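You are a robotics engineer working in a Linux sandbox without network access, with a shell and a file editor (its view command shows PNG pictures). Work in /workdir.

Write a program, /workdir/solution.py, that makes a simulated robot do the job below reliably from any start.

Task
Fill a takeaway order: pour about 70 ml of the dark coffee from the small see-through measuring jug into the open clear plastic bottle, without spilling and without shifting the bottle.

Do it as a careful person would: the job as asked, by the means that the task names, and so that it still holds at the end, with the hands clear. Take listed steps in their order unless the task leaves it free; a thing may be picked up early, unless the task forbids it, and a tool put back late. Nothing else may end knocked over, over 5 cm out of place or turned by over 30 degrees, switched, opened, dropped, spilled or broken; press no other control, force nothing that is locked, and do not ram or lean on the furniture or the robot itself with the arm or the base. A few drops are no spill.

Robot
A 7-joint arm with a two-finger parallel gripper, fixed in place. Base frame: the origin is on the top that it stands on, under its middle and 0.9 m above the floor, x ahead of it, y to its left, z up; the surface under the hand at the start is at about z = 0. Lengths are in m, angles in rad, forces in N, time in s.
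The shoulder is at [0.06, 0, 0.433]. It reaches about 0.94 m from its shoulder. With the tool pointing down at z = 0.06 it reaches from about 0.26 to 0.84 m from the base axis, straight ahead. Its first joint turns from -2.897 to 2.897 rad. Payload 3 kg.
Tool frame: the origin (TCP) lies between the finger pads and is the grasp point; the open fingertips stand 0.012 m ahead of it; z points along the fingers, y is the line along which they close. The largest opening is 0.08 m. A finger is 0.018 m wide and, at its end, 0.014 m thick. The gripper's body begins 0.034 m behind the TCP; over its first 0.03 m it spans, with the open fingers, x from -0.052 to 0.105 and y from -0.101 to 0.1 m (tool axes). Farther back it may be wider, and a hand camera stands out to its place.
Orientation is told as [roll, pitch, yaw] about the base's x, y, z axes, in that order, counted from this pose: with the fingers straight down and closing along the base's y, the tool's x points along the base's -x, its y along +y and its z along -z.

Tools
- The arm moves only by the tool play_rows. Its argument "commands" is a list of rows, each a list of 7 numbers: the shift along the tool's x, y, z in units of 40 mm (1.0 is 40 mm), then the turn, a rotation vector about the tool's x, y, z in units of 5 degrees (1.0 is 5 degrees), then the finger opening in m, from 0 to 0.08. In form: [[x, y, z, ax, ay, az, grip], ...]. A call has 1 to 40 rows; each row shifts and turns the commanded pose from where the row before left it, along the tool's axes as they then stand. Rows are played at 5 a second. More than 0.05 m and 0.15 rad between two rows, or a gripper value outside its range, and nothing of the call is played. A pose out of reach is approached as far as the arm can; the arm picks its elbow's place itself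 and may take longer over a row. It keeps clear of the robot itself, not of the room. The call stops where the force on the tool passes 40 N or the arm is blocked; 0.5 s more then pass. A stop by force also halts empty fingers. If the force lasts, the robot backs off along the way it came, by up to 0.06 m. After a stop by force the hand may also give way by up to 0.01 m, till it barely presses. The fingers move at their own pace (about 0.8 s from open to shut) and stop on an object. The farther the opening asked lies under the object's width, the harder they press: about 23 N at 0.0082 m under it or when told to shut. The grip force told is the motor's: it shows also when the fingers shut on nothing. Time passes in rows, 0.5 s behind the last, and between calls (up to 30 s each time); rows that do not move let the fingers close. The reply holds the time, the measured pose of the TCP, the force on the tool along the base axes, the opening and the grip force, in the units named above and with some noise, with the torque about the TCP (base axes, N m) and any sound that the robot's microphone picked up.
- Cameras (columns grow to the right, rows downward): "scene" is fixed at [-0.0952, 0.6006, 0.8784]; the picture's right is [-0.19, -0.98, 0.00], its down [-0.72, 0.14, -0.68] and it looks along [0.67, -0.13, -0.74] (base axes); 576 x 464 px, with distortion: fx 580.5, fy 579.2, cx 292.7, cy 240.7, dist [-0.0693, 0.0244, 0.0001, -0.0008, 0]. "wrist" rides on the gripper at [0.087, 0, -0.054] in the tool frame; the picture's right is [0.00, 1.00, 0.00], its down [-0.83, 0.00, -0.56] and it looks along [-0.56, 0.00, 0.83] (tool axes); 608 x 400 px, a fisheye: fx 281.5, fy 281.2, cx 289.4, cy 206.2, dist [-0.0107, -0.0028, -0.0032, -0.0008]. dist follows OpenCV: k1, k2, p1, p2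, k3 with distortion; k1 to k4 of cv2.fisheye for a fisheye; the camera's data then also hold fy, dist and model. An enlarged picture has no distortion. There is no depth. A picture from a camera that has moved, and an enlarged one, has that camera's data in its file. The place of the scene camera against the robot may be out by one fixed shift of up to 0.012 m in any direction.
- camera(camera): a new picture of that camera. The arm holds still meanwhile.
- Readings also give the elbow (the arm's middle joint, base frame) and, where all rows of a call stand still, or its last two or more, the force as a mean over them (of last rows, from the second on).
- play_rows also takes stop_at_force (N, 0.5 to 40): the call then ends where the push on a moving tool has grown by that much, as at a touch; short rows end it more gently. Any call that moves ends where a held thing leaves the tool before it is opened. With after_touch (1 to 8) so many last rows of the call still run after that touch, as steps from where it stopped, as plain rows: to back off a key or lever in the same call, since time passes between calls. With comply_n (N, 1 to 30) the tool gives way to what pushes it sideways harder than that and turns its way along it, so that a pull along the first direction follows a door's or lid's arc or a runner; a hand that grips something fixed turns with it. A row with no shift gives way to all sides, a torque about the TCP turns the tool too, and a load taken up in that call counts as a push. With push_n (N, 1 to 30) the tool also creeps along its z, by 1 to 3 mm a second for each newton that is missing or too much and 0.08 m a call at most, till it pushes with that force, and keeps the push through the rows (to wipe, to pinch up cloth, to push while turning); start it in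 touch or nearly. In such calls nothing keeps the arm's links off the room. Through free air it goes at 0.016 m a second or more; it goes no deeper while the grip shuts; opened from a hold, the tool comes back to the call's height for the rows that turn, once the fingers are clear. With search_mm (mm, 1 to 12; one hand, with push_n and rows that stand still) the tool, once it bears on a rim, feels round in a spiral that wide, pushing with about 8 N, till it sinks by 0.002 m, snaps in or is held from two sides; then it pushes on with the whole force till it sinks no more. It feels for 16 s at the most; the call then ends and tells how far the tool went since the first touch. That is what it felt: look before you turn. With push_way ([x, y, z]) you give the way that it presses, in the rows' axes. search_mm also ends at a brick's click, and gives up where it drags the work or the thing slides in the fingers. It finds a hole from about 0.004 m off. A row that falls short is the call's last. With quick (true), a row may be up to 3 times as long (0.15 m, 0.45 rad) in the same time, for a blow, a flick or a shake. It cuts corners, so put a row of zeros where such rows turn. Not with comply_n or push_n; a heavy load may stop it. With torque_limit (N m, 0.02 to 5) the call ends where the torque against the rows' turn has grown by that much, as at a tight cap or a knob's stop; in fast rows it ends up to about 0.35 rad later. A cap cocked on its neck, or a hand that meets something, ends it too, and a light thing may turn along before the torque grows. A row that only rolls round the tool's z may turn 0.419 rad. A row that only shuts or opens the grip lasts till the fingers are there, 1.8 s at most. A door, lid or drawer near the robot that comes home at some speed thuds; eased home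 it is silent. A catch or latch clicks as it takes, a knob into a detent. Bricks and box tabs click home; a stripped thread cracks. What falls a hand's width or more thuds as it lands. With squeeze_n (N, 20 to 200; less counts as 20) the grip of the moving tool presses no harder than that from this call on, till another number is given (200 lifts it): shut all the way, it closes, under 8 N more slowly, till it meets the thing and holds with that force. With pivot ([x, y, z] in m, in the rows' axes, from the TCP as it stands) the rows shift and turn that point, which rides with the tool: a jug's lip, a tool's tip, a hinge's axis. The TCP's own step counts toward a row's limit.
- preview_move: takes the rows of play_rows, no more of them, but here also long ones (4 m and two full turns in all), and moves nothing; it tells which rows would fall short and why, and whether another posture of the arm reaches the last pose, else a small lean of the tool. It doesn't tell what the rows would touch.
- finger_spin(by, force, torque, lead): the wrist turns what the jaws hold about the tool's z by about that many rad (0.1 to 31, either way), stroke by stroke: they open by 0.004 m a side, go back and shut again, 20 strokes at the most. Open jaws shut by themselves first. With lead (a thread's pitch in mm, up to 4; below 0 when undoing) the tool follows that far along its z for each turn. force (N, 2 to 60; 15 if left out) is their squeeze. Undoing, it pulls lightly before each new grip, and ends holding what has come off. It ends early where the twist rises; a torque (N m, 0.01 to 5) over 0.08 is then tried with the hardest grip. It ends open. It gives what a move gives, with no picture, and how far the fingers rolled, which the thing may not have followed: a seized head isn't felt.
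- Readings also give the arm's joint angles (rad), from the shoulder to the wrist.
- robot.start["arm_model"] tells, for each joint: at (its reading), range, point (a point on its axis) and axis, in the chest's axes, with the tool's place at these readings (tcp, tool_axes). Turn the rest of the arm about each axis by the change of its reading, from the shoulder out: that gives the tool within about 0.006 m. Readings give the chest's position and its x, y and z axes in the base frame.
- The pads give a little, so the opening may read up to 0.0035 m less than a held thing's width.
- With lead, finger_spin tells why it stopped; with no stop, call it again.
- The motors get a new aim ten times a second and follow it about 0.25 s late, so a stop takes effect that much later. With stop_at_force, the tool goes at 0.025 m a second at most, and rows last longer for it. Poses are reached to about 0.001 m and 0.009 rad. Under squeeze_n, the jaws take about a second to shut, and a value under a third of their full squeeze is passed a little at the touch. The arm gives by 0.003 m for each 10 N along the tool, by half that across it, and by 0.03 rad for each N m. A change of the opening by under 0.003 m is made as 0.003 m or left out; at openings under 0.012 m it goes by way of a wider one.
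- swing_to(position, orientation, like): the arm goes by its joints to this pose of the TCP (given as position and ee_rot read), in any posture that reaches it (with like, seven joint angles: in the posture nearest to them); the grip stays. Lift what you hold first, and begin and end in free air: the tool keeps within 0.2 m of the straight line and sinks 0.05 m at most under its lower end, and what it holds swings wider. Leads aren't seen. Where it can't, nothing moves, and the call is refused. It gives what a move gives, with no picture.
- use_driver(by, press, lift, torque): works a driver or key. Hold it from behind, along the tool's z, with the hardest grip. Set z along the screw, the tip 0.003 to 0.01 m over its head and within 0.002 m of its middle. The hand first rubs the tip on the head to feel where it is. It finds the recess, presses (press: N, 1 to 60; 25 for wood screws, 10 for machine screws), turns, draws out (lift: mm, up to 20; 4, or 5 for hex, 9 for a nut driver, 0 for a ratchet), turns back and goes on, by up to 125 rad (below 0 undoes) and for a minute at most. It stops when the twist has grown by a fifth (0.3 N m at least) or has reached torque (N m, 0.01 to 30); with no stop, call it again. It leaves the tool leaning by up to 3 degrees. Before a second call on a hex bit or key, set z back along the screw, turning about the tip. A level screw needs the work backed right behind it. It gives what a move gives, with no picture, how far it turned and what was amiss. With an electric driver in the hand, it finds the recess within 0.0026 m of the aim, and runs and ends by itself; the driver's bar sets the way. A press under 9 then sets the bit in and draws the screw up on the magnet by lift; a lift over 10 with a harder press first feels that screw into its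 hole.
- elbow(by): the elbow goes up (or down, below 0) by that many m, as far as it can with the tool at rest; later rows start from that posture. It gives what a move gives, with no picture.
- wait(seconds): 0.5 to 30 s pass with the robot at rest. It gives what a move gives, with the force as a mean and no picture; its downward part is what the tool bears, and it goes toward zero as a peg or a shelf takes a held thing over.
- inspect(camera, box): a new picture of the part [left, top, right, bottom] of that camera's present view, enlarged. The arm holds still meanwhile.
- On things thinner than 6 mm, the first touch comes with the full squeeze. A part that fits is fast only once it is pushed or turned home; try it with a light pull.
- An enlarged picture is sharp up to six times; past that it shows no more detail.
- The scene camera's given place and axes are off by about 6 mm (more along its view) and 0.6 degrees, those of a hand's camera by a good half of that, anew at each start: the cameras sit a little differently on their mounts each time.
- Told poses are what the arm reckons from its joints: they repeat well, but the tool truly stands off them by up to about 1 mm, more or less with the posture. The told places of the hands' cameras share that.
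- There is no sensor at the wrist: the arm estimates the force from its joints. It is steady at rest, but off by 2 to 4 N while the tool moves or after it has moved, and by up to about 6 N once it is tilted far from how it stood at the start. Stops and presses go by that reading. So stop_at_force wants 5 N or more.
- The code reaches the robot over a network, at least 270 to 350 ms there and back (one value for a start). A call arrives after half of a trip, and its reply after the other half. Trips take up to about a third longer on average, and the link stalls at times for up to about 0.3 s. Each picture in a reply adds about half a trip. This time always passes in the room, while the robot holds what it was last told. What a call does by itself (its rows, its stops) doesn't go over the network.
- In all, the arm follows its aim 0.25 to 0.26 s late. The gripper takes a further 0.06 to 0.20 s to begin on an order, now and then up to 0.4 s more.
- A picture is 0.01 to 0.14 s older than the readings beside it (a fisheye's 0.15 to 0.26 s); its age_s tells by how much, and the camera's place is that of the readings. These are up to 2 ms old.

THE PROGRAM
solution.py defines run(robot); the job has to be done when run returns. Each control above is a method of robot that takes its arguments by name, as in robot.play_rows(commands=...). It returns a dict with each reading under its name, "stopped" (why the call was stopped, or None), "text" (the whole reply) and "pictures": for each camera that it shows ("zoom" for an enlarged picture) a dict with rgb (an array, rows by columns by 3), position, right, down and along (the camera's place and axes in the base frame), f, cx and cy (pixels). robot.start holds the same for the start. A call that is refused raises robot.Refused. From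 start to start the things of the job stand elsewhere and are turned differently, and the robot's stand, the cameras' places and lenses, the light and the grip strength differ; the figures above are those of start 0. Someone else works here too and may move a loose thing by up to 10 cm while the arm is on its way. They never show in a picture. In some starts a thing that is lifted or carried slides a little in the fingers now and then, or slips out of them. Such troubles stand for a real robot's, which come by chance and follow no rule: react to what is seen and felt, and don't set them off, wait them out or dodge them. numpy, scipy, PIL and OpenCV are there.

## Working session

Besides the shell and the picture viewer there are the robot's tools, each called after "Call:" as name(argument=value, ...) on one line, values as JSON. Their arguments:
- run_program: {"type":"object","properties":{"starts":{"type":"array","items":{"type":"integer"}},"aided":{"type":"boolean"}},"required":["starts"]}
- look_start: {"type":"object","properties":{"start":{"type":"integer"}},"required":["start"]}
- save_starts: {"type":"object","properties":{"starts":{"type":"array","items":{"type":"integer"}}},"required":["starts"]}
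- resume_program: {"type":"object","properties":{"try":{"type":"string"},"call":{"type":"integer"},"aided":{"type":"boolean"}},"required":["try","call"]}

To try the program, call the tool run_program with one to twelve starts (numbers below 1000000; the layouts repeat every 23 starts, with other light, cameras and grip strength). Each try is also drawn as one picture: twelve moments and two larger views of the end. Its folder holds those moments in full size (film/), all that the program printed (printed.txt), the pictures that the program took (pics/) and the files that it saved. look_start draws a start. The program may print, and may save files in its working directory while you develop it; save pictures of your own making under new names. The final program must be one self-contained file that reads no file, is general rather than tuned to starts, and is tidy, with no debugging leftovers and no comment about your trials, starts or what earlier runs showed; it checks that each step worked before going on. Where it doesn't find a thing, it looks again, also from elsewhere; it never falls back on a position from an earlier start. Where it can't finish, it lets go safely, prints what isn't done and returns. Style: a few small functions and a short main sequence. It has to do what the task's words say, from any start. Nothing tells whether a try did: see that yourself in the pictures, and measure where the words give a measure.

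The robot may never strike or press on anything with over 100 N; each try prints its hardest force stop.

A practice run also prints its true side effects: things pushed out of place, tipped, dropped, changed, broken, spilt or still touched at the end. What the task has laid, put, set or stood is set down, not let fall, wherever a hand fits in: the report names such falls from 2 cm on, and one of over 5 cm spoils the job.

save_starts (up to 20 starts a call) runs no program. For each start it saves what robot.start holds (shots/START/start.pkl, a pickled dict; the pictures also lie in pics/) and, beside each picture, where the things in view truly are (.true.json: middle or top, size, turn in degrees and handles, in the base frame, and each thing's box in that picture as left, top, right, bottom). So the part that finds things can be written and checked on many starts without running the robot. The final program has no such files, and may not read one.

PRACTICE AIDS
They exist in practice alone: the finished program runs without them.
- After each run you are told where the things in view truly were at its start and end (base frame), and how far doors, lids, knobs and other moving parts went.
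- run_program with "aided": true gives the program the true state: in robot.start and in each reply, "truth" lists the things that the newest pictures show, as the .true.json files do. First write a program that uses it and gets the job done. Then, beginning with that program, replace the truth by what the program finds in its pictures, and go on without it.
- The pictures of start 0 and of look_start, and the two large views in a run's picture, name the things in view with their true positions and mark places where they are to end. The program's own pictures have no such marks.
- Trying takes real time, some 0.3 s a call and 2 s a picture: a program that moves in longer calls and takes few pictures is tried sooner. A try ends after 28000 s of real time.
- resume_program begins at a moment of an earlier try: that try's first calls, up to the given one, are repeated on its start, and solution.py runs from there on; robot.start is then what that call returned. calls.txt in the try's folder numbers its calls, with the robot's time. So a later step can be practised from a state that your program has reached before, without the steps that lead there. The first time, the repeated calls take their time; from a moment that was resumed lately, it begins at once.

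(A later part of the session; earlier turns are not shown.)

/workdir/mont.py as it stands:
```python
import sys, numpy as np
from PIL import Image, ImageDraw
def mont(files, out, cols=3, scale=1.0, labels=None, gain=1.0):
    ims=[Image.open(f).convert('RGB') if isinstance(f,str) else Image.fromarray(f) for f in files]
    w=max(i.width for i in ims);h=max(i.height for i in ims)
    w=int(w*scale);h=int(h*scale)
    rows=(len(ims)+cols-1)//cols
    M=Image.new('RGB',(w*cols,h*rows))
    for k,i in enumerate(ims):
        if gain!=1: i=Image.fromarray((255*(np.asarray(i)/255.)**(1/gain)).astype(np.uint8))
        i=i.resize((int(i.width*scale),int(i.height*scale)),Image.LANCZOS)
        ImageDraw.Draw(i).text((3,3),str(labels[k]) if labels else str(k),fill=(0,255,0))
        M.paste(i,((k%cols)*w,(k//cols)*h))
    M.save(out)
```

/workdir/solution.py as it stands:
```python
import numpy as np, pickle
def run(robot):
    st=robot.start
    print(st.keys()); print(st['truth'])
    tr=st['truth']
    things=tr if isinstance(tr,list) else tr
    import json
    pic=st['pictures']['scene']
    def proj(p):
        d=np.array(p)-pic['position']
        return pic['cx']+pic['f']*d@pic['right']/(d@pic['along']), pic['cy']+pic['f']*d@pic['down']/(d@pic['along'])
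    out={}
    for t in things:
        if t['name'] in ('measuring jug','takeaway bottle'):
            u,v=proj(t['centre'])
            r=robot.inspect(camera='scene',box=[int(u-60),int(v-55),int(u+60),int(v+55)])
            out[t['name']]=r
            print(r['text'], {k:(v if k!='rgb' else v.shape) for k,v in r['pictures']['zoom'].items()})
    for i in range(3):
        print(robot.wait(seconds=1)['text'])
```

```bash
cd /workdir; ls -R runs | head -60; head -c 2500 runs/003_start1/printed.txt; python3 -c "
from mont import *
import glob
mont(sorted(glob.glob('runs/003_start*/pics/*zoom*.png')),'viz/a.png',2,1.4,gain=1.5)"
```

```text
runs:
003_start1
003_start14

runs/003_start1:
calls.txt
film
film.png
pics
printed.txt
solution.py

runs/003_start1/film:
00_0s.png
01_0s.png
02_0s.png
03_7s.png
04_7s.png
05_7s.png
06_7s.png
07_7s.png
08_7s.png
09_7s.png
10_7s.png
11_7s.png

runs/003_start1/pics:
000_scene.json
000_scene.png
000_wrist.json
000_wrist.png
001_zoom.json
001_zoom.png
002_zoom.json
002_zoom.png

runs/003_start14:
calls.txt
film
film.png
pics
printed.txt
solution.py

runs/003_start14/film:
00_0s.png
01_0s.png
02_0s.png
03_6s.png
04_6s.png
05_6s.png
06_6s.png
07_6s.png
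08_6s.png
09_7s.png
10_7s.png
11_7s.png

runs/003_start14/pics:
000_scene.json
dict_keys(['stopped', 'text', 'time_s', 'position', 'ee_rot', 'force', 'torque', 'grip_width', 'finger_force', 'joint angles', 'elbow', 'chest position', 'chest axes', 'truth', 'pictures', 'arm_model'])
[{'name': 'measuring jug', 'centre': [0.366, 0.607, 0.061], 'size': [0.117, 0.085, 0.122], 'yaw': 106.0, 'tilt': 0, 'foot_top_z': [0.0, 0.122], 'handles': [[0.351, 0.658, 0.074]]}, {'name': 'takeaway bottle', 'centre': [0.288, 0.738, 0.084], 'size': [0.06, 0.06, 0.168], 'yaw': -118.0, 'tilt': 0, 'foot_top_z': [0.0, 0.168]}, {'name': 'butter lump', 'centre': [0.547, 0.229, 0.31], 'size': [0.106, 0.131, 0.052], 'yaw': -90.0, 'tilt': 0, 'foot_top_z': [0.284, 0.336]}, {'name': 'waffle iron lid', 'centre': [0.361, 0.232, 0.227], 'handles': [[0.163, 0.232, 0.236]], 'moves': 'turns', 'axis': [0.0, 1.0, 0.0], 'pivot': [0.476, 0.232, 0.257], 'now': -0.0, 'shut_open': [0.0, 86.0]}, {'name': 'steel dish', 'centre': [0.552, 0.252, 0.3], 'size': [0.144, 0.14, 0.041], 'yaw': -90.0, 'tilt': 0, 'foot_top_z': [0.28, 0.321]}, {'name': 'pastry brush', 'centre': [0.587, 0.293, 0.319], 'size': [0.14, 0.022, 0.008], 'yaw': 12.0, 'tilt': 27, 'foot_top_z': [0.284, 0.355]}, {'name': 'waffle iron', 'centre': [0.392, 0.232, 0.14], 'size': [0.34, 0.403, 0.28], 'yaw': -90.0, 'tilt': 0, 'foot_top_z': [0.0, 0.28]}]
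4.12 times; it has an f, cx and cy of its own {'position': array([-0.3721,  0.3423,  0.6945]), 'right': array([ 0.1583, -0.9874,  0.    ]), 'down': array([-0.4614, -0.074 , -0.8841]), 'along': array([ 0.8729,  0.14  , -0.4673]), 'f': 2287.8, 'cx': 631.3, 'cy': -240.8, 'age_s': 0.124, 'rgb': (461, 576, 3)}
4.07 times; it has an f, cx and cy of its own {'position': array([-0.3721,  0.3423,  0.6945]), 'right': array([ 0.1583, -0.9874,  0.    ]), 'down': array([-0.4614, -0.074 , -0.8841]), 'along': array([ 0.8729,  0.14  , -0.4673]), 'f': 2261.5, 'cx': 1003.8, 'cy': -283.6, 'age_s': 0.1, 'rgb': (461, 576, 3)}
time_s: 2.9
position: [0.391, 0.1608, 0.4582]
ee_rot: [0.0, 0.0, 0.0]
force: [-0.1, 0.1, 0.0]
mean force: [-0.03, -0.01, -0.03]
torque: [-0.02, 0.0, 0.02]
grip_width: 0.08
finger_force: 0.0
joint angles: [0.428, -0.583, 0.023, 2.562, 0.014, 1.162, 0.442]
elbow: [-0.0369, -0.0421, 0.7421]
chest position: [-0.0001, -0.0001, 0.433]
chest axes: [[1.0, 0.0, 0.0], [0.0, 1.0, 0.0], [0.0, 0.0, 1.0]]
time_s: 4.9
position: [0.391, 0.1608, 0.4582]
ee_rot: [0.0, 0.0, 0.0]
force: [-0.2, 0.0, 0.1]
mean force: [-0.07, -0.02, -0.03]
torque: [0.0, -0.01, 0.0]
grip_width: 0.08
finger_force: 0.
```

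View /workdir/viz/a.png

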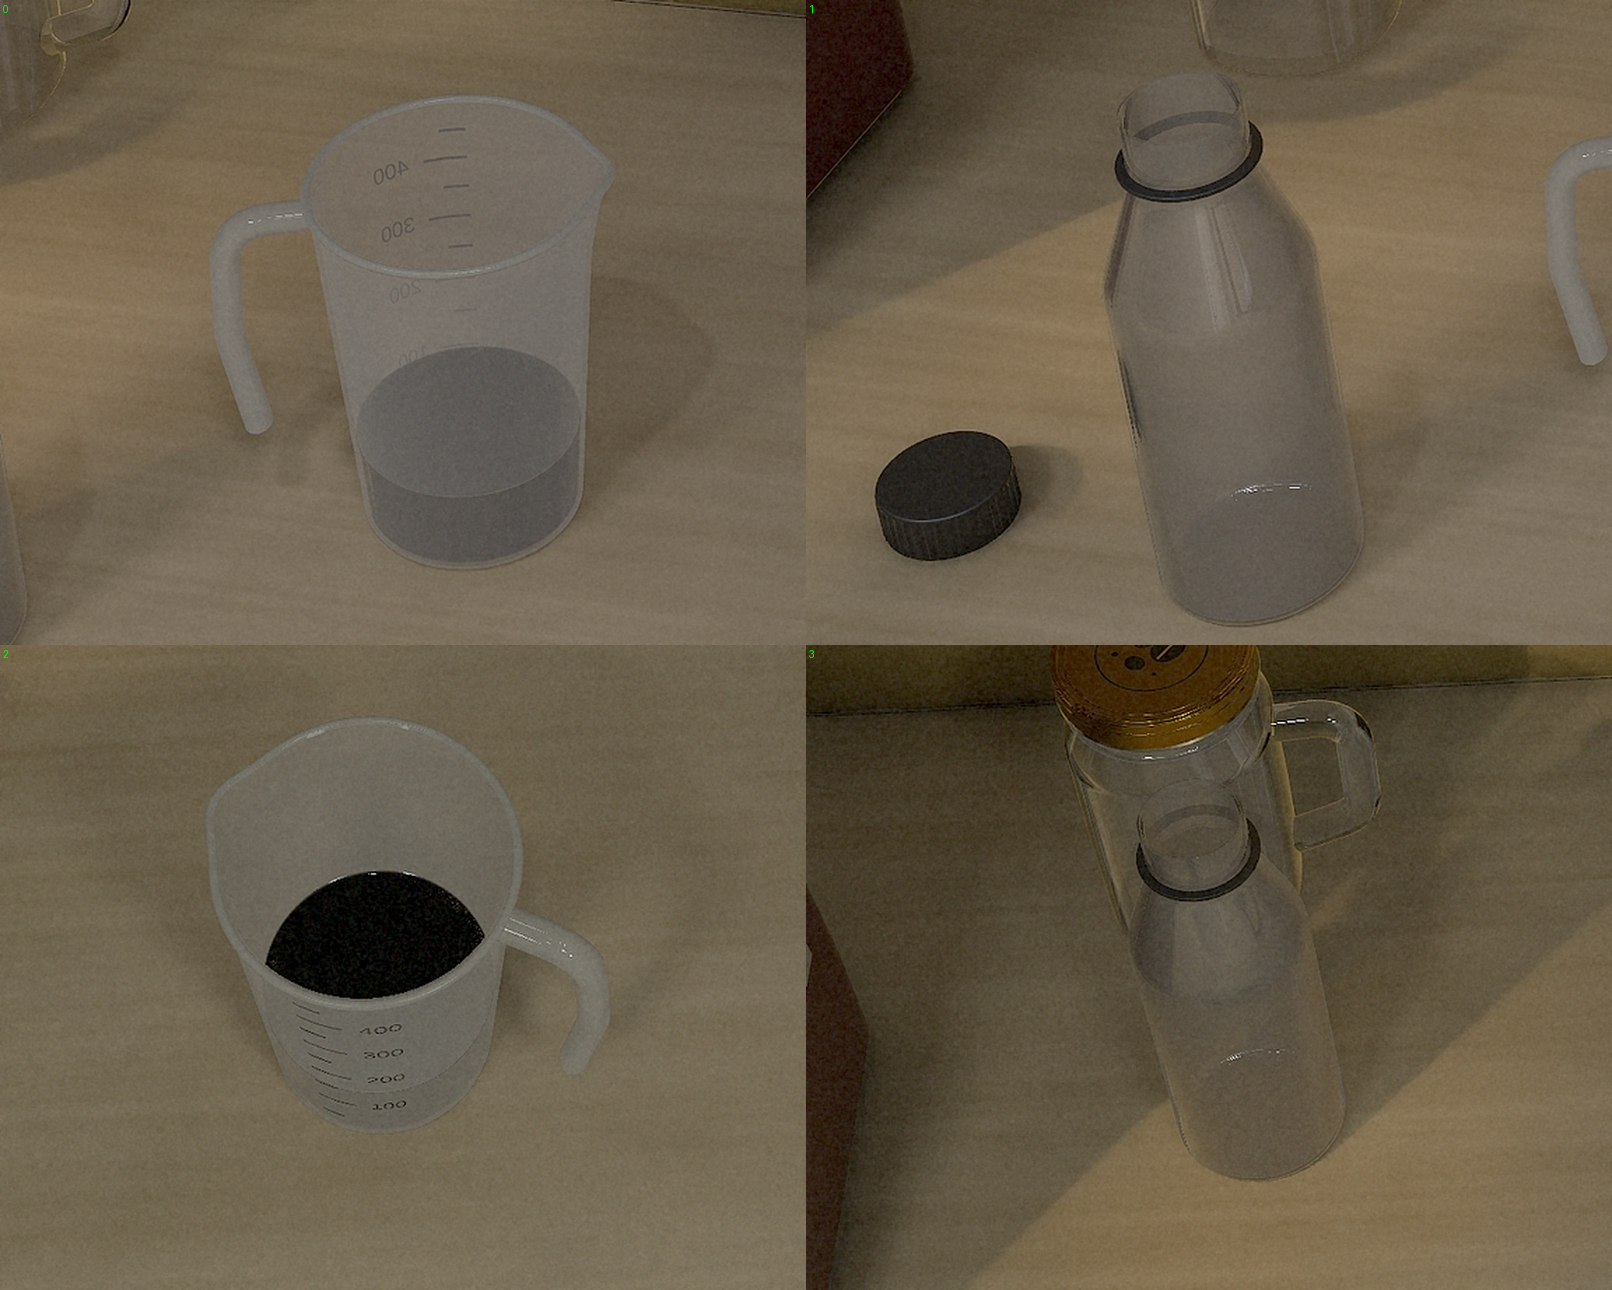

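```bash
cd /workdir; cat > geo.py <<'E'
import numpy as np, cv2, json, pickle
from scipy.spatial.transform import Rotation as Rot
def project(pic,P):
    d=np.asarray(P,float)-pic['position']
    x,y,z=d@np.asarray(pic['right']),d@np.asarray(pic['down']),d@np.asarray(pic['along'])
    k=pic.get('dist'); m=pic.get('model')
    if m=='fisheye':
        r=np.hypot(x,y)+1e-12; t=np.arctan2(r,z)
        s=t*(1+k[0]*t**2+k[1]*t**4+k[2]*t**6+k[3]*t**8)/r
        a,b=x*s,y*s; ok=t<1.25
    else:
        zz=np.maximum(z,1e-6); a,b=x/zz,y/zz; ok=z>1e-3
        if m=='radial':
            r2=a*a+b*b; ok=ok&(r2<1); r2=np.minimum(r2,1); s=1+k[0]*r2+k[1]*r2**2+k[4]*r2**3
            a,b=a*s+2*k[2]*a*b+k[3]*(r2+2*a*a), b*s+k[2]*(r2+2*b*b)+2*k[3]*a*b
    uv=np.stack([pic['cx']+pic['f']*a,pic['cy']+pic.get('fy',pic['f'])*b],-1)
    return np.where(ok[...,None],uv,-1e4)
def loadpic(path):
    p=json.load(open(path[:-4]+'.json'))
    p={k:(np.array(v,float) if isinstance(v,list) else v) for k,v in p.items()}
    p['rgb']=cv2.imread(path)[...,::-1].copy(); return p
def top(pic,z=0,x0=-0.1,x1=0.9,y0=-0.1,y1=1.2,res=0.002):
    X,Y=np.meshgrid(np.arange(x1,x0,-res),np.arange(y1,y0,-res),indexing='ij')
    uv=project(pic,np.stack([X,Y,np.full_like(X,z)],-1)).astype(np.float32)
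    return cv2.remap(pic['rgb'],uv[...,0],uv[...,1],cv2.INTER_LINEAR)
def truth(s):
    T={}
    for c in ('scene','wrist'):
        for t in json.load(open(f'shots/{s}/pics/000_{c}.true.json'))['things']: T[t['name']]=t
    return T
E
python3 -c "
from geo import *; from mont import *
ims=[];L=[4,6,12,13,15,22,7,0,19]
for s in L:
    im=top(loadpic(f'shots/{s}/pics/000_scene.png'))
    im=(255*(im/255.)**.6).astype(np.uint8)
    for x in np.arange(0,0.9,.1):
        r=int(round((0.9-x)/.002)); im[r,::3]=(0,255,255); cv2.putText(im,'%.1f'%x,(0,r),0,.4,(0,255,0))
    for y in np.arange(0,1.2,.1):
        c=min(649,int(round((1.2-y)/.002))); im[::3,c]=(0,255,255); cv2.putText(im,'%.1f'%y,(c,495),0,.4,(0,255,0))
    ims.append(im)
mont(ims,'viz/a.png',3,1,L)"
```

```text
(no output)
```

View /workdir/viz/a.png

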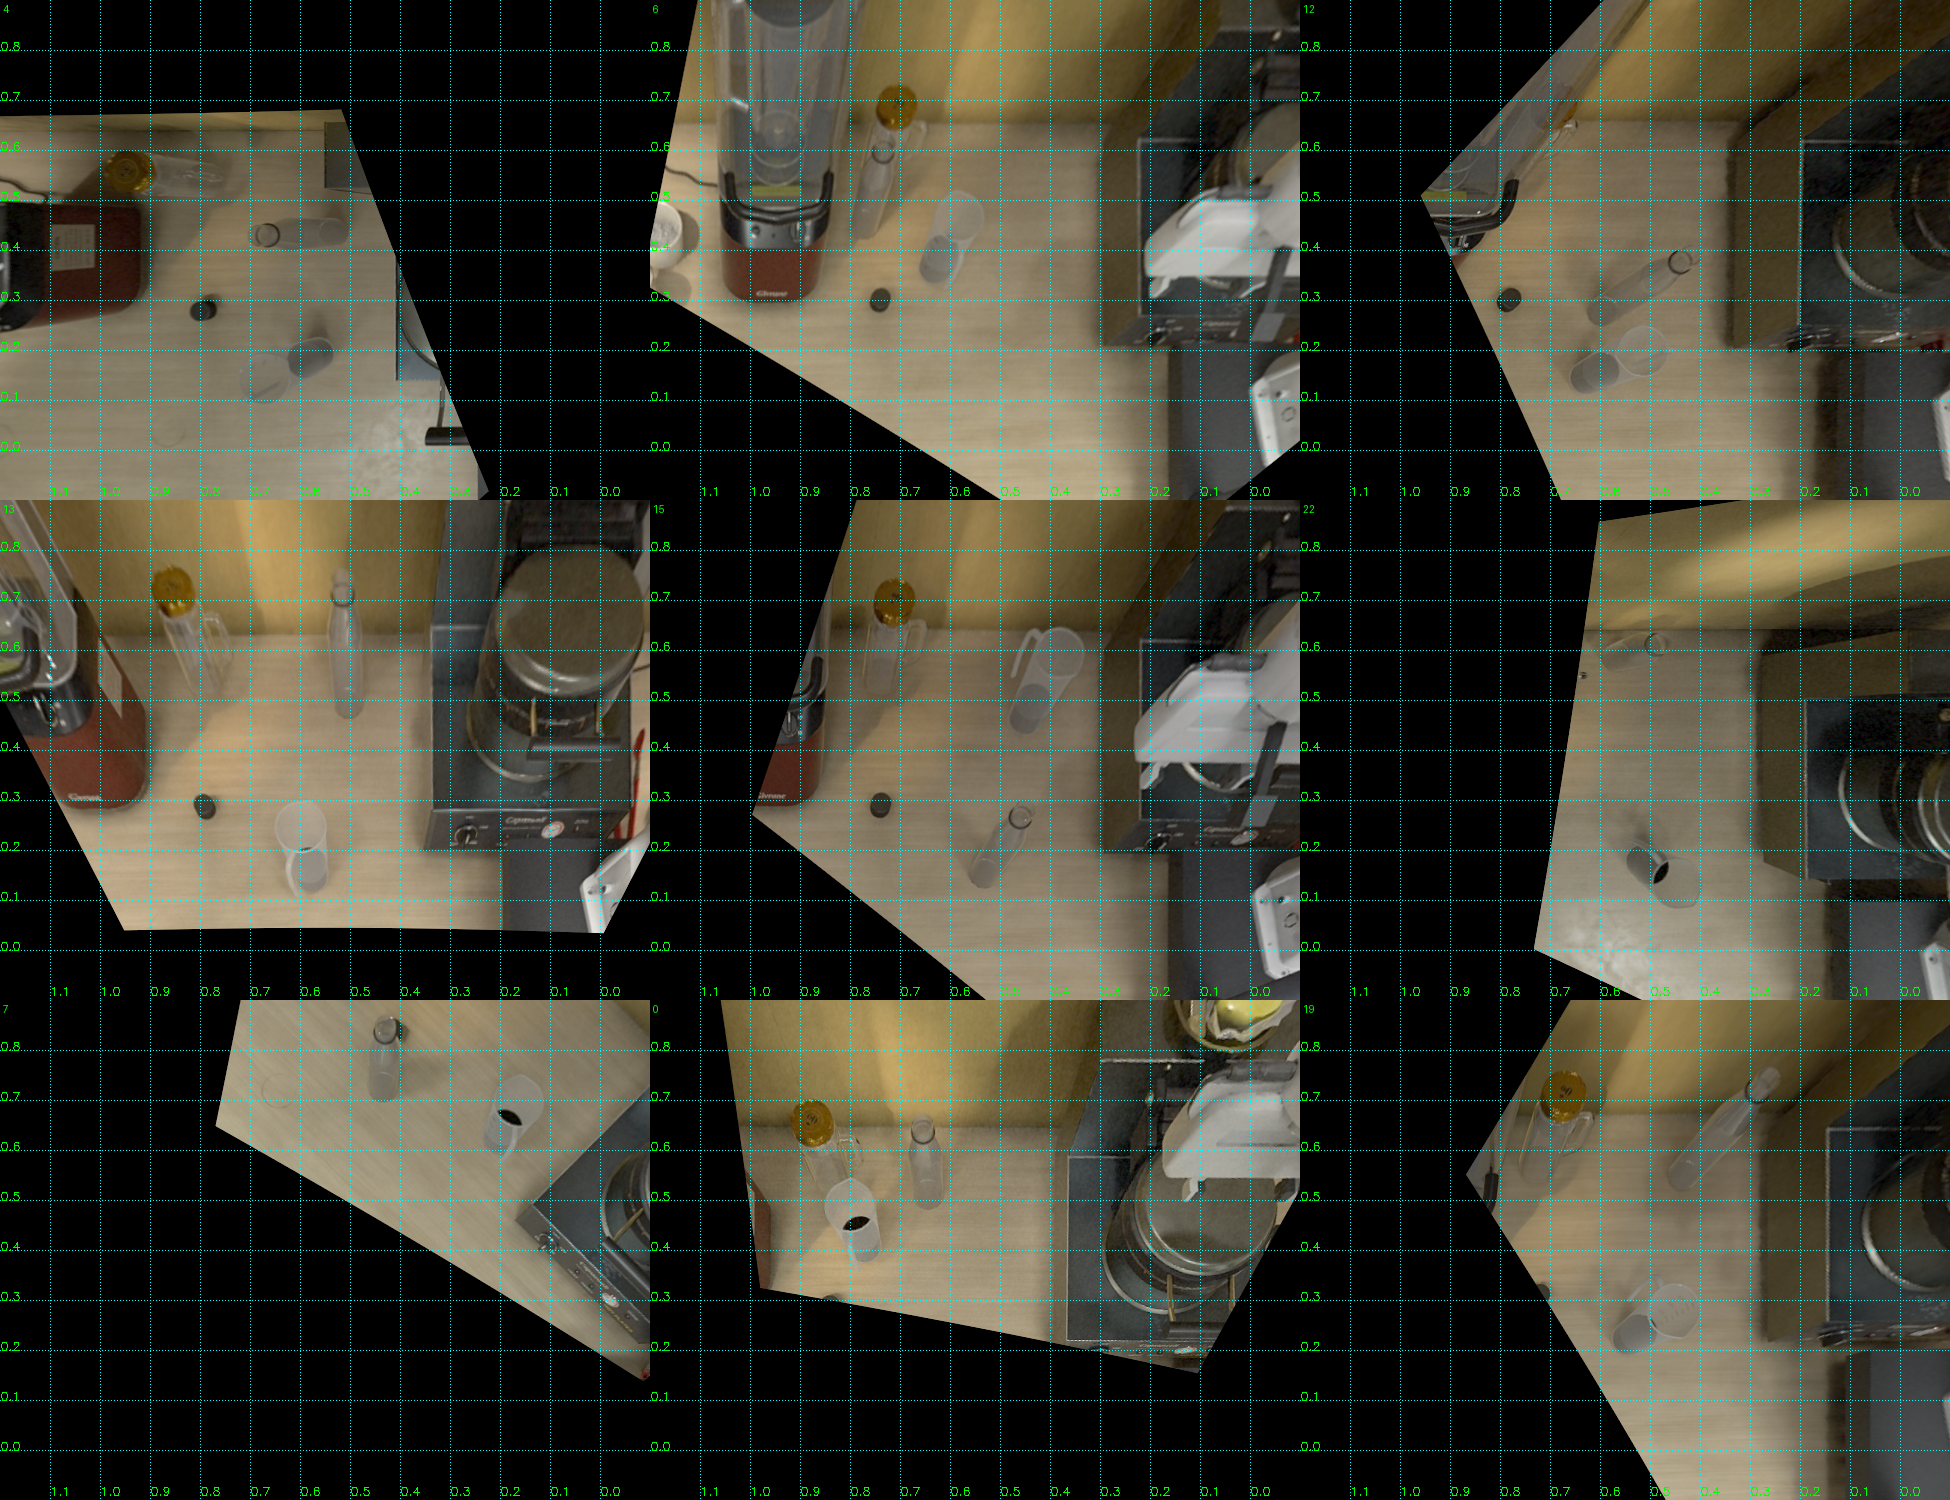

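```bash
cd /workdir; cat > devlib.py <<'E'
import numpy as np, cv2, pickle
from scipy.spatial.transform import Rotation as Rot
R0=np.diag([-1.,1,-1]); UP=np.array([0,0,1.])
CAM=np.array([.087,0,-.054]); CAMAX=np.array([[0,1,0],[-.826,0,-.564],[-.564,0,.826]]).T
def unit(v): return np.asarray(v,float)/np.linalg.norm(v)
def pose_of(r): return np.array(r['position'],float), Rot.from_euler('xyz',r['ee_rot']).as_matrix()@R0
def rpy(R): return Rot.from_matrix(R@R0).as_euler('xyz').tolist()
def hdir(a): return np.array([np.cos(a),np.sin(a),0])
def tool_R(az,phi,side=1):
    """tool leaning by phi, pointing toward azimuth az; side=1: camera on the upper/forward side"""
    z=np.sin(phi)*hdir(az)-np.cos(phi)*UP; x=side*(np.cos(phi)*hdir(az)+np.sin(phi)*UP)
    return np.stack([x,np.cross(z,x),z],1)
def rows_for(p,R,way,grip,step=.03,turn=.1,ease=True):
    rows=[]
    for p1,R1 in way:
        w=Rot.from_matrix(R.T@R1).as_rotvec()
        n=max(1,int(np.ceil(max(np.linalg.norm(p1-p)/step,np.linalg.norm(w)/turn))))
        pa,Ra=p,R
        for i in range(1,n+1):
            pn=pa+(p1-pa)*i/n; Rn=Ra@Rot.from_rotvec(w*i/n).as_matrix()
            rows.append([*(R.T@(pn-p)/.04),*(np.degrees(Rot.from_matrix(R.T@Rn).as_rotvec())/5),grip]); p,R=pn,Rn
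    return [[float(v) for v in r] for r in rows]
class Arm:
    def __init__(s,robot): s.robot=robot; s.r=robot.start; s.grip=.08
    @property
    def pose(s): return pose_of(s.r)
    def go(s,way,step=.03,turn=.1,**kw):
        rows=rows_for(*s.pose,way,s.grip,step,turn)
        for i in range(0,len(rows),40):
            s.r=s.robot.play_rows(commands=rows[i:i+40],**kw)
            if s.r['stopped']: print('STOP',s.r['stopped']); break
        p,R=s.pose
        e=np.linalg.norm(p-way[-1][0]); a=Rot.from_matrix(R.T@way[-1][1]).magnitude()
        if e>.003 or a>.02: print('short',e,a,s.r['text'])
        return s.r
    def swing(s,p,R,**kw):
        s.r=s.robot.swing_to(position=[float(v) for v in p],orientation=rpy(R),**kw); return s.r
    def fingers(s,g,n=3,**kw):
        s.grip=g; s.r=s.robot.play_rows(commands=[[0,0,0,0,0,0,g]]*n,**kw); return s.r
def thing(r,name): return next(t for t in r['truth'] if t['name']==name)
def project(pic,P):
    d=np.asarray(P,float)-pic['position']
    x,y,z=d@np.asarray(pic['right']),d@np.asarray(pic['down']),d@np.asarray(pic['along'])
    k=pic.get('dist'); m=pic.get('model')
    if m=='fisheye':
        r=np.hypot(x,y)+1e-12; t=np.arctan2(r,z)
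        s=t*(1+k[0]*t**2+k[1]*t**4+k[2]*t**6+k[3]*t**8)/r
        a,b=x*s,y*s
    else:
        a,b=x/z,y/z
        if m=='radial':
            r2=a*a+b*b; s=1+k[0]*r2+k[1]*r2**2+k[4]*r2**3
            a,b=a*s,b*s
    return np.stack([pic['cx']+pic['f']*a,pic['cy']+pic.get('fy',pic['f'])*b],-1)
def zoom_on(robot,cam,pic,c,rad):
    u,v=project(pic,c); s=pic['f']*rad/np.linalg.norm(c-pic['position']); H,W=pic['rgb'].shape[:2]
    box=[int(max(0,u-s*W/H)),int(max(0,v-s)),int(min(W,u+s*W/H)),int(min(H,v+s))]
    return robot.inspect(camera=cam,box=box)
E
cat > exp.py <<'E'
def run(robot):
    arm=Arm(robot); st=robot.start
    j=thing(st,'measuring jug'); b=thing(st,'takeaway bottle')
    J=np.array(j['centre']); B=np.array(b['centre']); az=np.radians(j['yaw'])+np.pi
    p,R=arm.pose
    pv=robot.preview_move(commands=rows_for(p,R,[(J+[0,0,.3],tool_R(az,.5)),(J+[0,0.6,.3],tool_R(az,.5))],.08,4,6))
    print({k:v for k,v in pv.items()})
    def view(c,a,el,d,rad):
        # camera at distance d from c, looking toward azimuth a, down by el
        Rt=tool_R(a,np.pi/2-el+np.radians(34.3))
        along=Rt@CAMAX[:,2]
        pt=c-d*along-Rt@CAM
        try:
            arm.swing(pt*[1,1,0]+[0,0,.38],Rt)
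        except robot.Refused as e:
            print('refused',e); return
        r=arm.go([(pt,Rt)]); print(r['joint angles'], list(r['pictures']))
        pic=robot.camera(camera='wrist')['pictures']['wrist']
        z=zoom_on(robot,'wrist',pic,c,rad); print(z['text'])
        arm.go([(pt*[1,1,0]+[0,0,.38],Rt)])
    view(J,az+np.pi/2,np.radians(90),.3,.075)
    view(J,az,np.radians(90),.3,.075)
    view(J,az+np.pi/2,np.radians(40),.28,.085)
    view(J,az,np.radians(45),.28,.085)
    view(B,0,np.radians(45),.36,.1)
    view(B+[0,0,.07],0,np.radians(90),.25,.05)
E
cat devlib.py exp.py > solution.py
```

```text
(no output)
```

Call:
run_program(starts=[13], aided=true)

```text
start 13: the program ran to its end; ended at 53 s after 31 calls; force stops 0; side effects: none; picture: runs/004_start13/film.png
truly, at the start (base frame, m): measuring jug middle [0.138, 0.582, 0.061], turned 159.0 degrees; takeaway bottle middle [0.505, 0.502, 0.084], turned -3.0 degrees; waffle iron lid middle [0.361, 0.182, 0.227], turned to -0.0 degrees (shut 0.0, open 86.0); butter lump middle [0.547, 0.179, 0.31], turned -90.0 degrees; steel dish middle [0.552, 0.202, 0.3], turned -90.0 degrees; pastry brush middle [0.587, 0.243, 0.319], turned 12.0 degrees; waffle iron middle [0.392, 0.182, 0.14], turned -90.0 degrees; waffle heat dial middle [0.182, 0.281, 0.064], turned to 0.0 degrees (shut 0.0, open 210.0)
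truly, at the end (base frame, m): measuring jug middle [0.138, 0.582, 0.061], turned 159.0 degrees; takeaway bottle middle [0.505, 0.502, 0.084], turned -3.0 degrees; pastry brush middle [0.587, 0.243, 0.319], turned 12.0 degrees; steel dish middle [0.552, 0.202, 0.3], turned -90.0 degrees; butter lump middle [0.547, 0.179, 0.31], turned -90.0 degrees; waffle iron lid middle [0.361, 0.182, 0.227], turned to -0.0 degrees (shut 0.0, open 86.0); jar lid middle [0.55, 0.79, 0.126], turned -90.0 degrees; waffle iron middle [0.392, 0.182, 0.14], turned -90.0 degrees; jar mug middle [0.55, 0.772, 0.065], turned -90.0 degrees
truly, parts that move: waffle iron lid turns from 0 (shut) to 86 (open) degrees: -0 at the start, -0 to -0 on the way, -0 at the end; waffle heat dial turns from 0 (shut) to 210 (open) degrees: 0 at the start, 0 to 0 on the way, 0 at the end; blender speed dial turns from 0 (shut) to 120 (open) degrees: 0 at the start, 0 to 0 on the way, 0 at the end
 0.582, 0.061], 'size': [0.117, 0.085, 0.122], 'yaw': 159.0, 'tilt': 0, 'foot_top_z': [0.0, 0.122], 'handles': [[0.089, 0.601, 0.074]]}, {'name': 'takeaway bottle', 'centre': [0.505, 0.502, 0.084], 'size': [0.06, 0.06, 0.168], 'yaw': -3.0, 'tilt': 0, 'foot_top_z': [0.0, 0.168]}, {'name': 'waffle iron lid', 'centre': [0.361, 0.182, 0.227], 'handles': [[0.163, 0.182, 0.236]], 'moves': 'turns', 'axis': [0.0, 1.0, 0.0], 'pivot': [0.476, 0.182, 0.257], 'now': -0.0, 'shut_open': [0.0, 86.0]}, {'name': 'butter lump', 'centre': [0.547, 0.179, 0.31], 'size': [0.106, 0.131, 0.052], 'yaw': -90.0, 'tilt': 0, 'foot_top_z': [0.284, 0.336]}, {'name': 'steel dish', 'centre': [0.552, 0.202, 0.3], 'size': [0.144, 0.14, 0.041], 'yaw': -90.0, 'tilt': 0, 'foot_top_z': [0.28, 0.321]}, {'name': 'pastry brush', 'centre': [0.587, 0.243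, 0.319], 'size': [0.14, 0.022, 0.008], 'yaw': 12.0, 'tilt': 27, 'foot_top_z': [0.284, 0.355]}, {'name': 'waffle iron', 'centre': [0.392, 0.182, 0.14], 'size': [0.34, 0.403, 0.28], 'yaw': -90.0, 'tilt': 0, 'foot_top_z': [0.0, 0.28]}, {'name': 'waffle heat dial', 'centre': [0.182, 0.281, 0.064], 'handles': [[0.176, 0.281, 0.064]], 'moves': 'turns', 'axis': [1.0, 0.0, 0.0], 'pivot': [0.189, 0.281, 0.064], 'now': 0.0, 'shut_open': [0.0, 210.0]}], 'pictures': {}}
[1.407, 0.225, -0.091, 2.325, -1.712, 0.049, -1.323] []
2.62 times; it has an f, cx and cy of its own
[1.705, 0.501, -0.059, 1.813, -0.553, 1.176, -0.819] []
2.63 times; it has an f, cx and cy of its own
[1.107, 0.686, 0.482, 2.784, -2.829, 1.817, -0.201] []
2.08 times; it has an f, cx and cy of its own
short 0.00860455855570025 0.00849270645483384 time_s: 34.4
position: [-0.0125, 0.6371, 0.1718]
ee_rot: [0.044, 1.382, 2.819]
force: [1.1, -0.1, -1.3]
torque: [0.23, 0.01, 0.2]
grip_width: 0.08
finger_force: 0.0
joint angles: [2.047, 1.574, -0.274, 0.445, -0.733, 2.101, -0.929]
elbow: [-0.065, 0.2912, 0.352]
out of reach, approached as far as the arm can: row 8 (row 8: joint 2 at its end (1 is at the shoulder); short by 0.008 m and 0.0 rad)
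joints allow a turn about the tool's z of: [3.142, -2.618]
chest position: [-0.0, -0.0001, 0.4329]
chest axes: [[1.0, 0.0, 0.0], [0.0, 1.0, 0.0], [0.0, 0.0, 1.0]]
[2.047, 1.574, -0.274, 0.445, -0.733, 2.101, -0.929] []
2.11 times; it has an f, cx and cy of its own
[1.726, 0.52, -0.248, 2.192, -1.491, 1.269, -0.456] []
2.32 times; it has an f, cx and cy of its own
[0.822, 0.339, 0.138, 2.032, -0.99, 0.63, -1.419] []
3.37 times; it has an f, cx and cy of its own
```

```bash
cd /workdir; head -c 900 runs/004_start13/printed.txt; ls runs/004_start13/pics; python3 -c "
from mont import *
import glob
f=sorted(glob.glob('runs/004_start13/pics/*.png'))[2:]
mont(f,'viz/a.png',3,1.0,gain=1.5,labels=[x[-13:] for x in f])"
```

```text
{'stopped': None, 'text': 'would fall short: row 2 (row 2: the arm is stretched; short by 0.423 m and 0.0 rad; no clear posture reaches the last pose from here)', 'would fall short': 'row 2 (row 2: the arm is stretched; short by 0.423 m and 0.0 rad; no clear posture reaches the last pose from here)', 'truth': [{'name': 'measuring jug', 'centre': [0.138, 0.582, 0.061], 'size': [0.117, 0.085, 0.122], 'yaw': 159.0, 'tilt': 0, 'foot_top_z': [0.0, 0.122], 'handles': [[0.089, 0.601, 0.074]]}, {'name': 'takeaway bottle', 'centre': [0.505, 0.502, 0.084], 'size': [0.06, 0.06, 0.168], 'yaw': -3.0, 'tilt': 0, 'foot_top_z': [0.0, 0.168]}, {'name': 'waffle iron lid', 'centre': [0.361, 0.182, 0.227], 'handles': [[0.163, 0.182, 0.236]], 'moves': 'turns', 'axis': [0.0, 1.0, 0.0], 'pivot': [0.476, 0.182, 0.257], 'now': -0.0, 'shut_open': [0.0, 86.0]}, {'name': 'butter lump', 'centre': [0.547, 0.179, 0.31000_scene.json
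000_scene.png
000_wrist.json
000_wrist.png
005_wrist.json
005_wrist.png
006_zoom.json
006_zoom.png
011_wrist.json
011_wrist.png
012_zoom.json
012_zoom.png
017_wrist.json
017_wrist.png
018_zoom.json
018_zoom.png
024_wrist.json
024_wrist.png
025_zoom.json
025_zoom.png
030_wrist.json
030_wrist.png
031_zoom.json
031_zoom.png
036_wrist.json
036_wrist.png
037_zoom.json
037_zoom.png
```

View /workdir/viz/a.png

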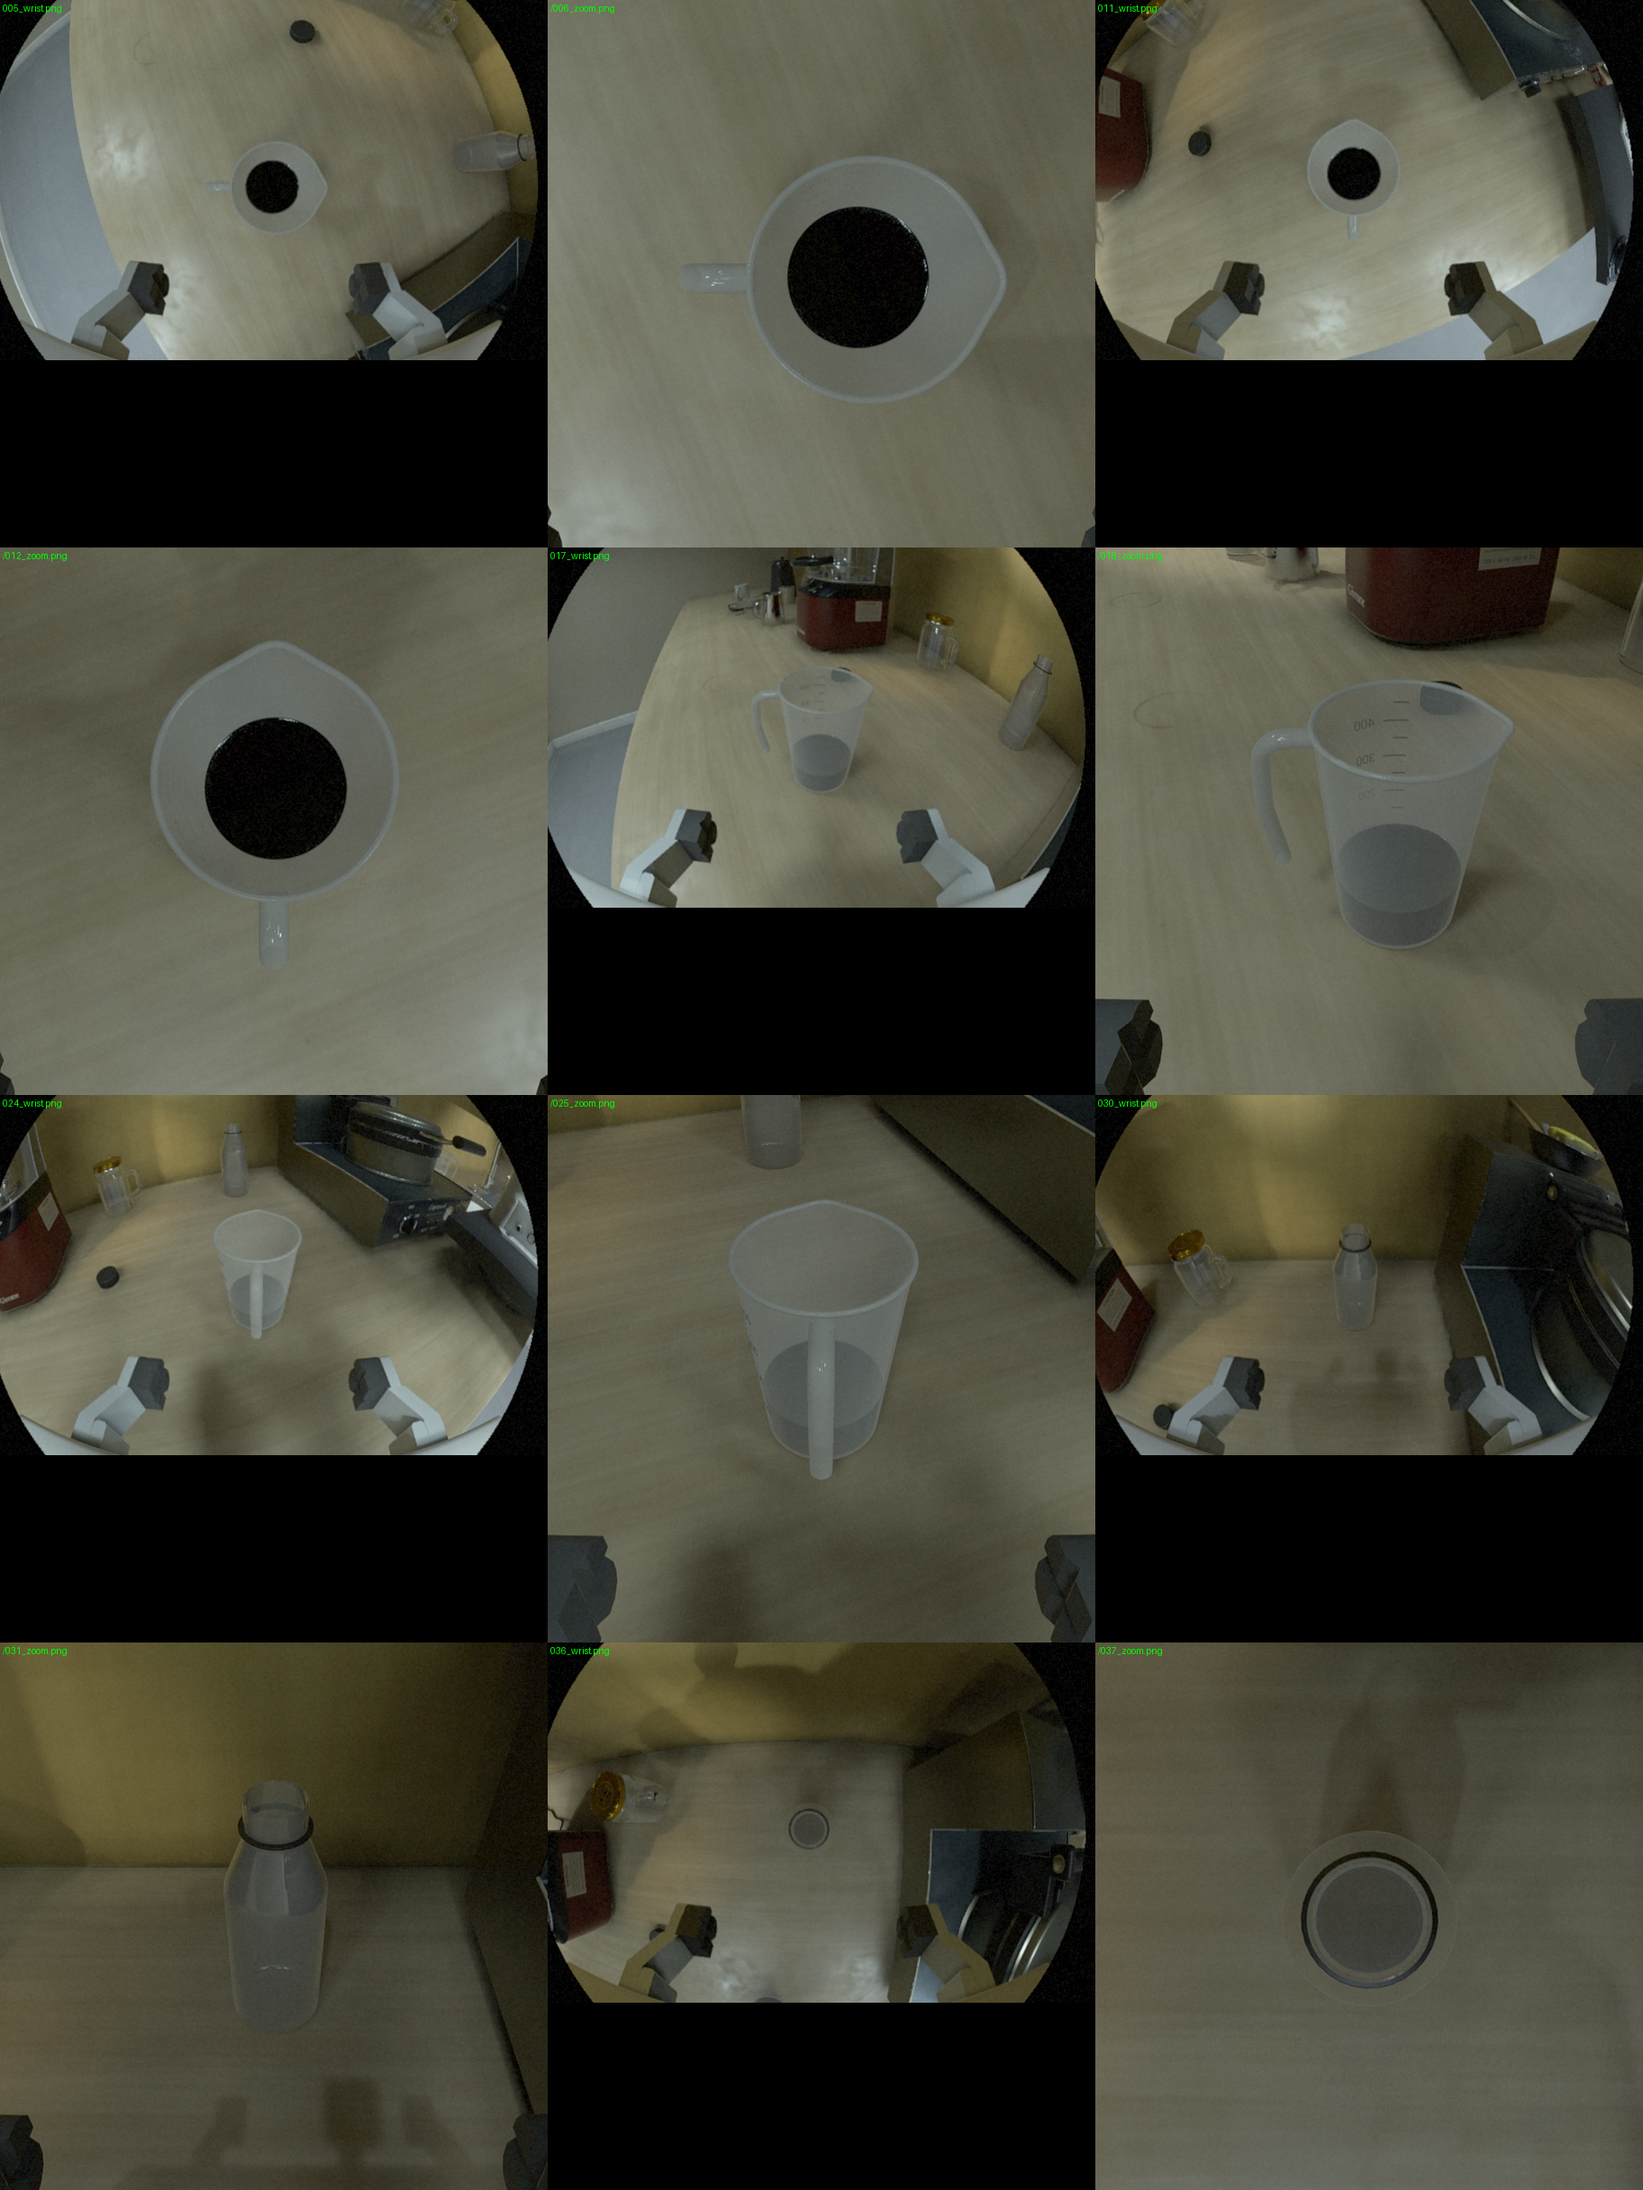

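View /workdir/runs/004_start13/film.png

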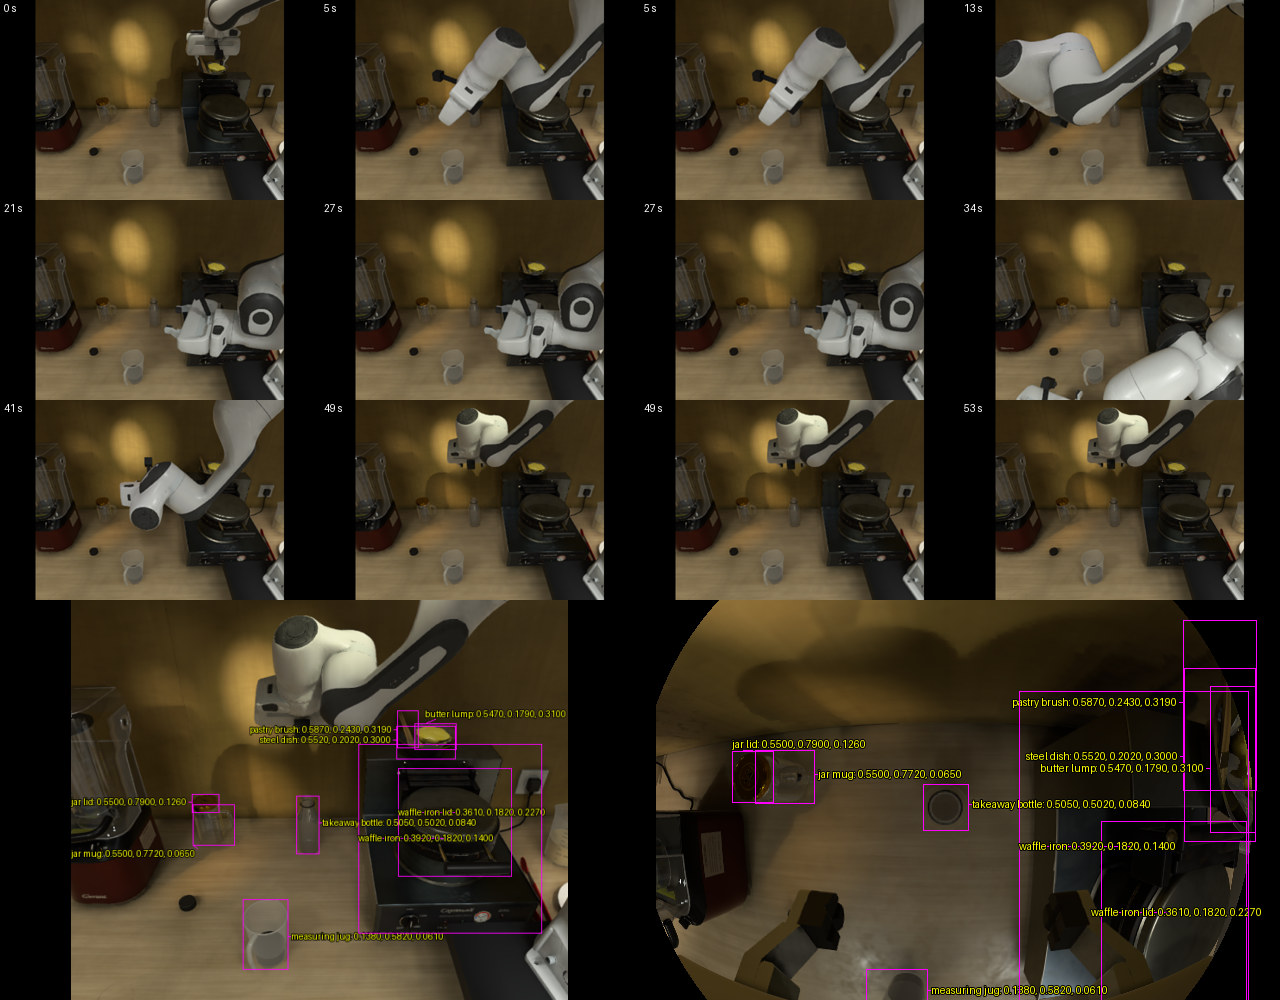

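```bash
cd /workdir; cat > meas.py <<'E'
from geo import *; from mont import *
def plane(pic,o,a,b,ra,rb,res=0.00025,grid=.01):
    A,B=np.meshgrid(np.arange(*ra,res),np.arange(rb[1],rb[0],-res))
    uv=project(pic,o+A[...,None]*a+B[...,None]*b).astype(np.float32)
    im=cv2.remap(pic['rgb'],uv[...,0],uv[...,1],cv2.INTER_CUBIC).astype(float)
    lo,hi=np.percentile(im,[8,99.5]); im=(np.clip((im-lo*.6)/(hi-lo*.6),0,1)*255).astype(np.uint8)
    if grid:
      for x in np.arange(np.ceil(ra[0]/grid)*grid,ra[1]-1e-6,grid):
        c=int(round((x-ra[0])/res)); im[::5,c]=(0,255,255); cv2.putText(im,'%d'%round(x*1000),(c,im.shape[0]-4),0,.35,(255,0,0))
      for y in np.arange(np.ceil(rb[0]/grid+1e-6)*grid,rb[1],grid):
        r=int(round((rb[1]-y)/res)); im[r,::5]=(0,255,255); cv2.putText(im,'%d'%round(y*1000),(0,r),0,.35,(255,0,0))
    return im
if __name__=='__main__':
    d='runs/004_start13/pics/'
    az=np.radians(159-180); u=np.array([np.cos(az),np.sin(az),0]); w=np.array([0,0,1.]); v=np.cross(w,u)
    o=np.array([.138,.582,0])+.0105*u
    ims=[plane(loadpic(d+'006_zoom.png'),o+.121*w,u,v,(-.085,.065),(-.07,.07)),
     plane(loadpic(d+'018_zoom.png'),o,u,w,(-.085,.065),(-.01,.14)),
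     plane(loadpic(d+'031_zoom.png'),np.array([.505,.502,0]),np.array([0,-1.,0]),w,(-.05,.05),(.05,.19))]
    mont(ims,'viz/a.png',3)
E
python3 meas.py
```

```text
(no output)
```

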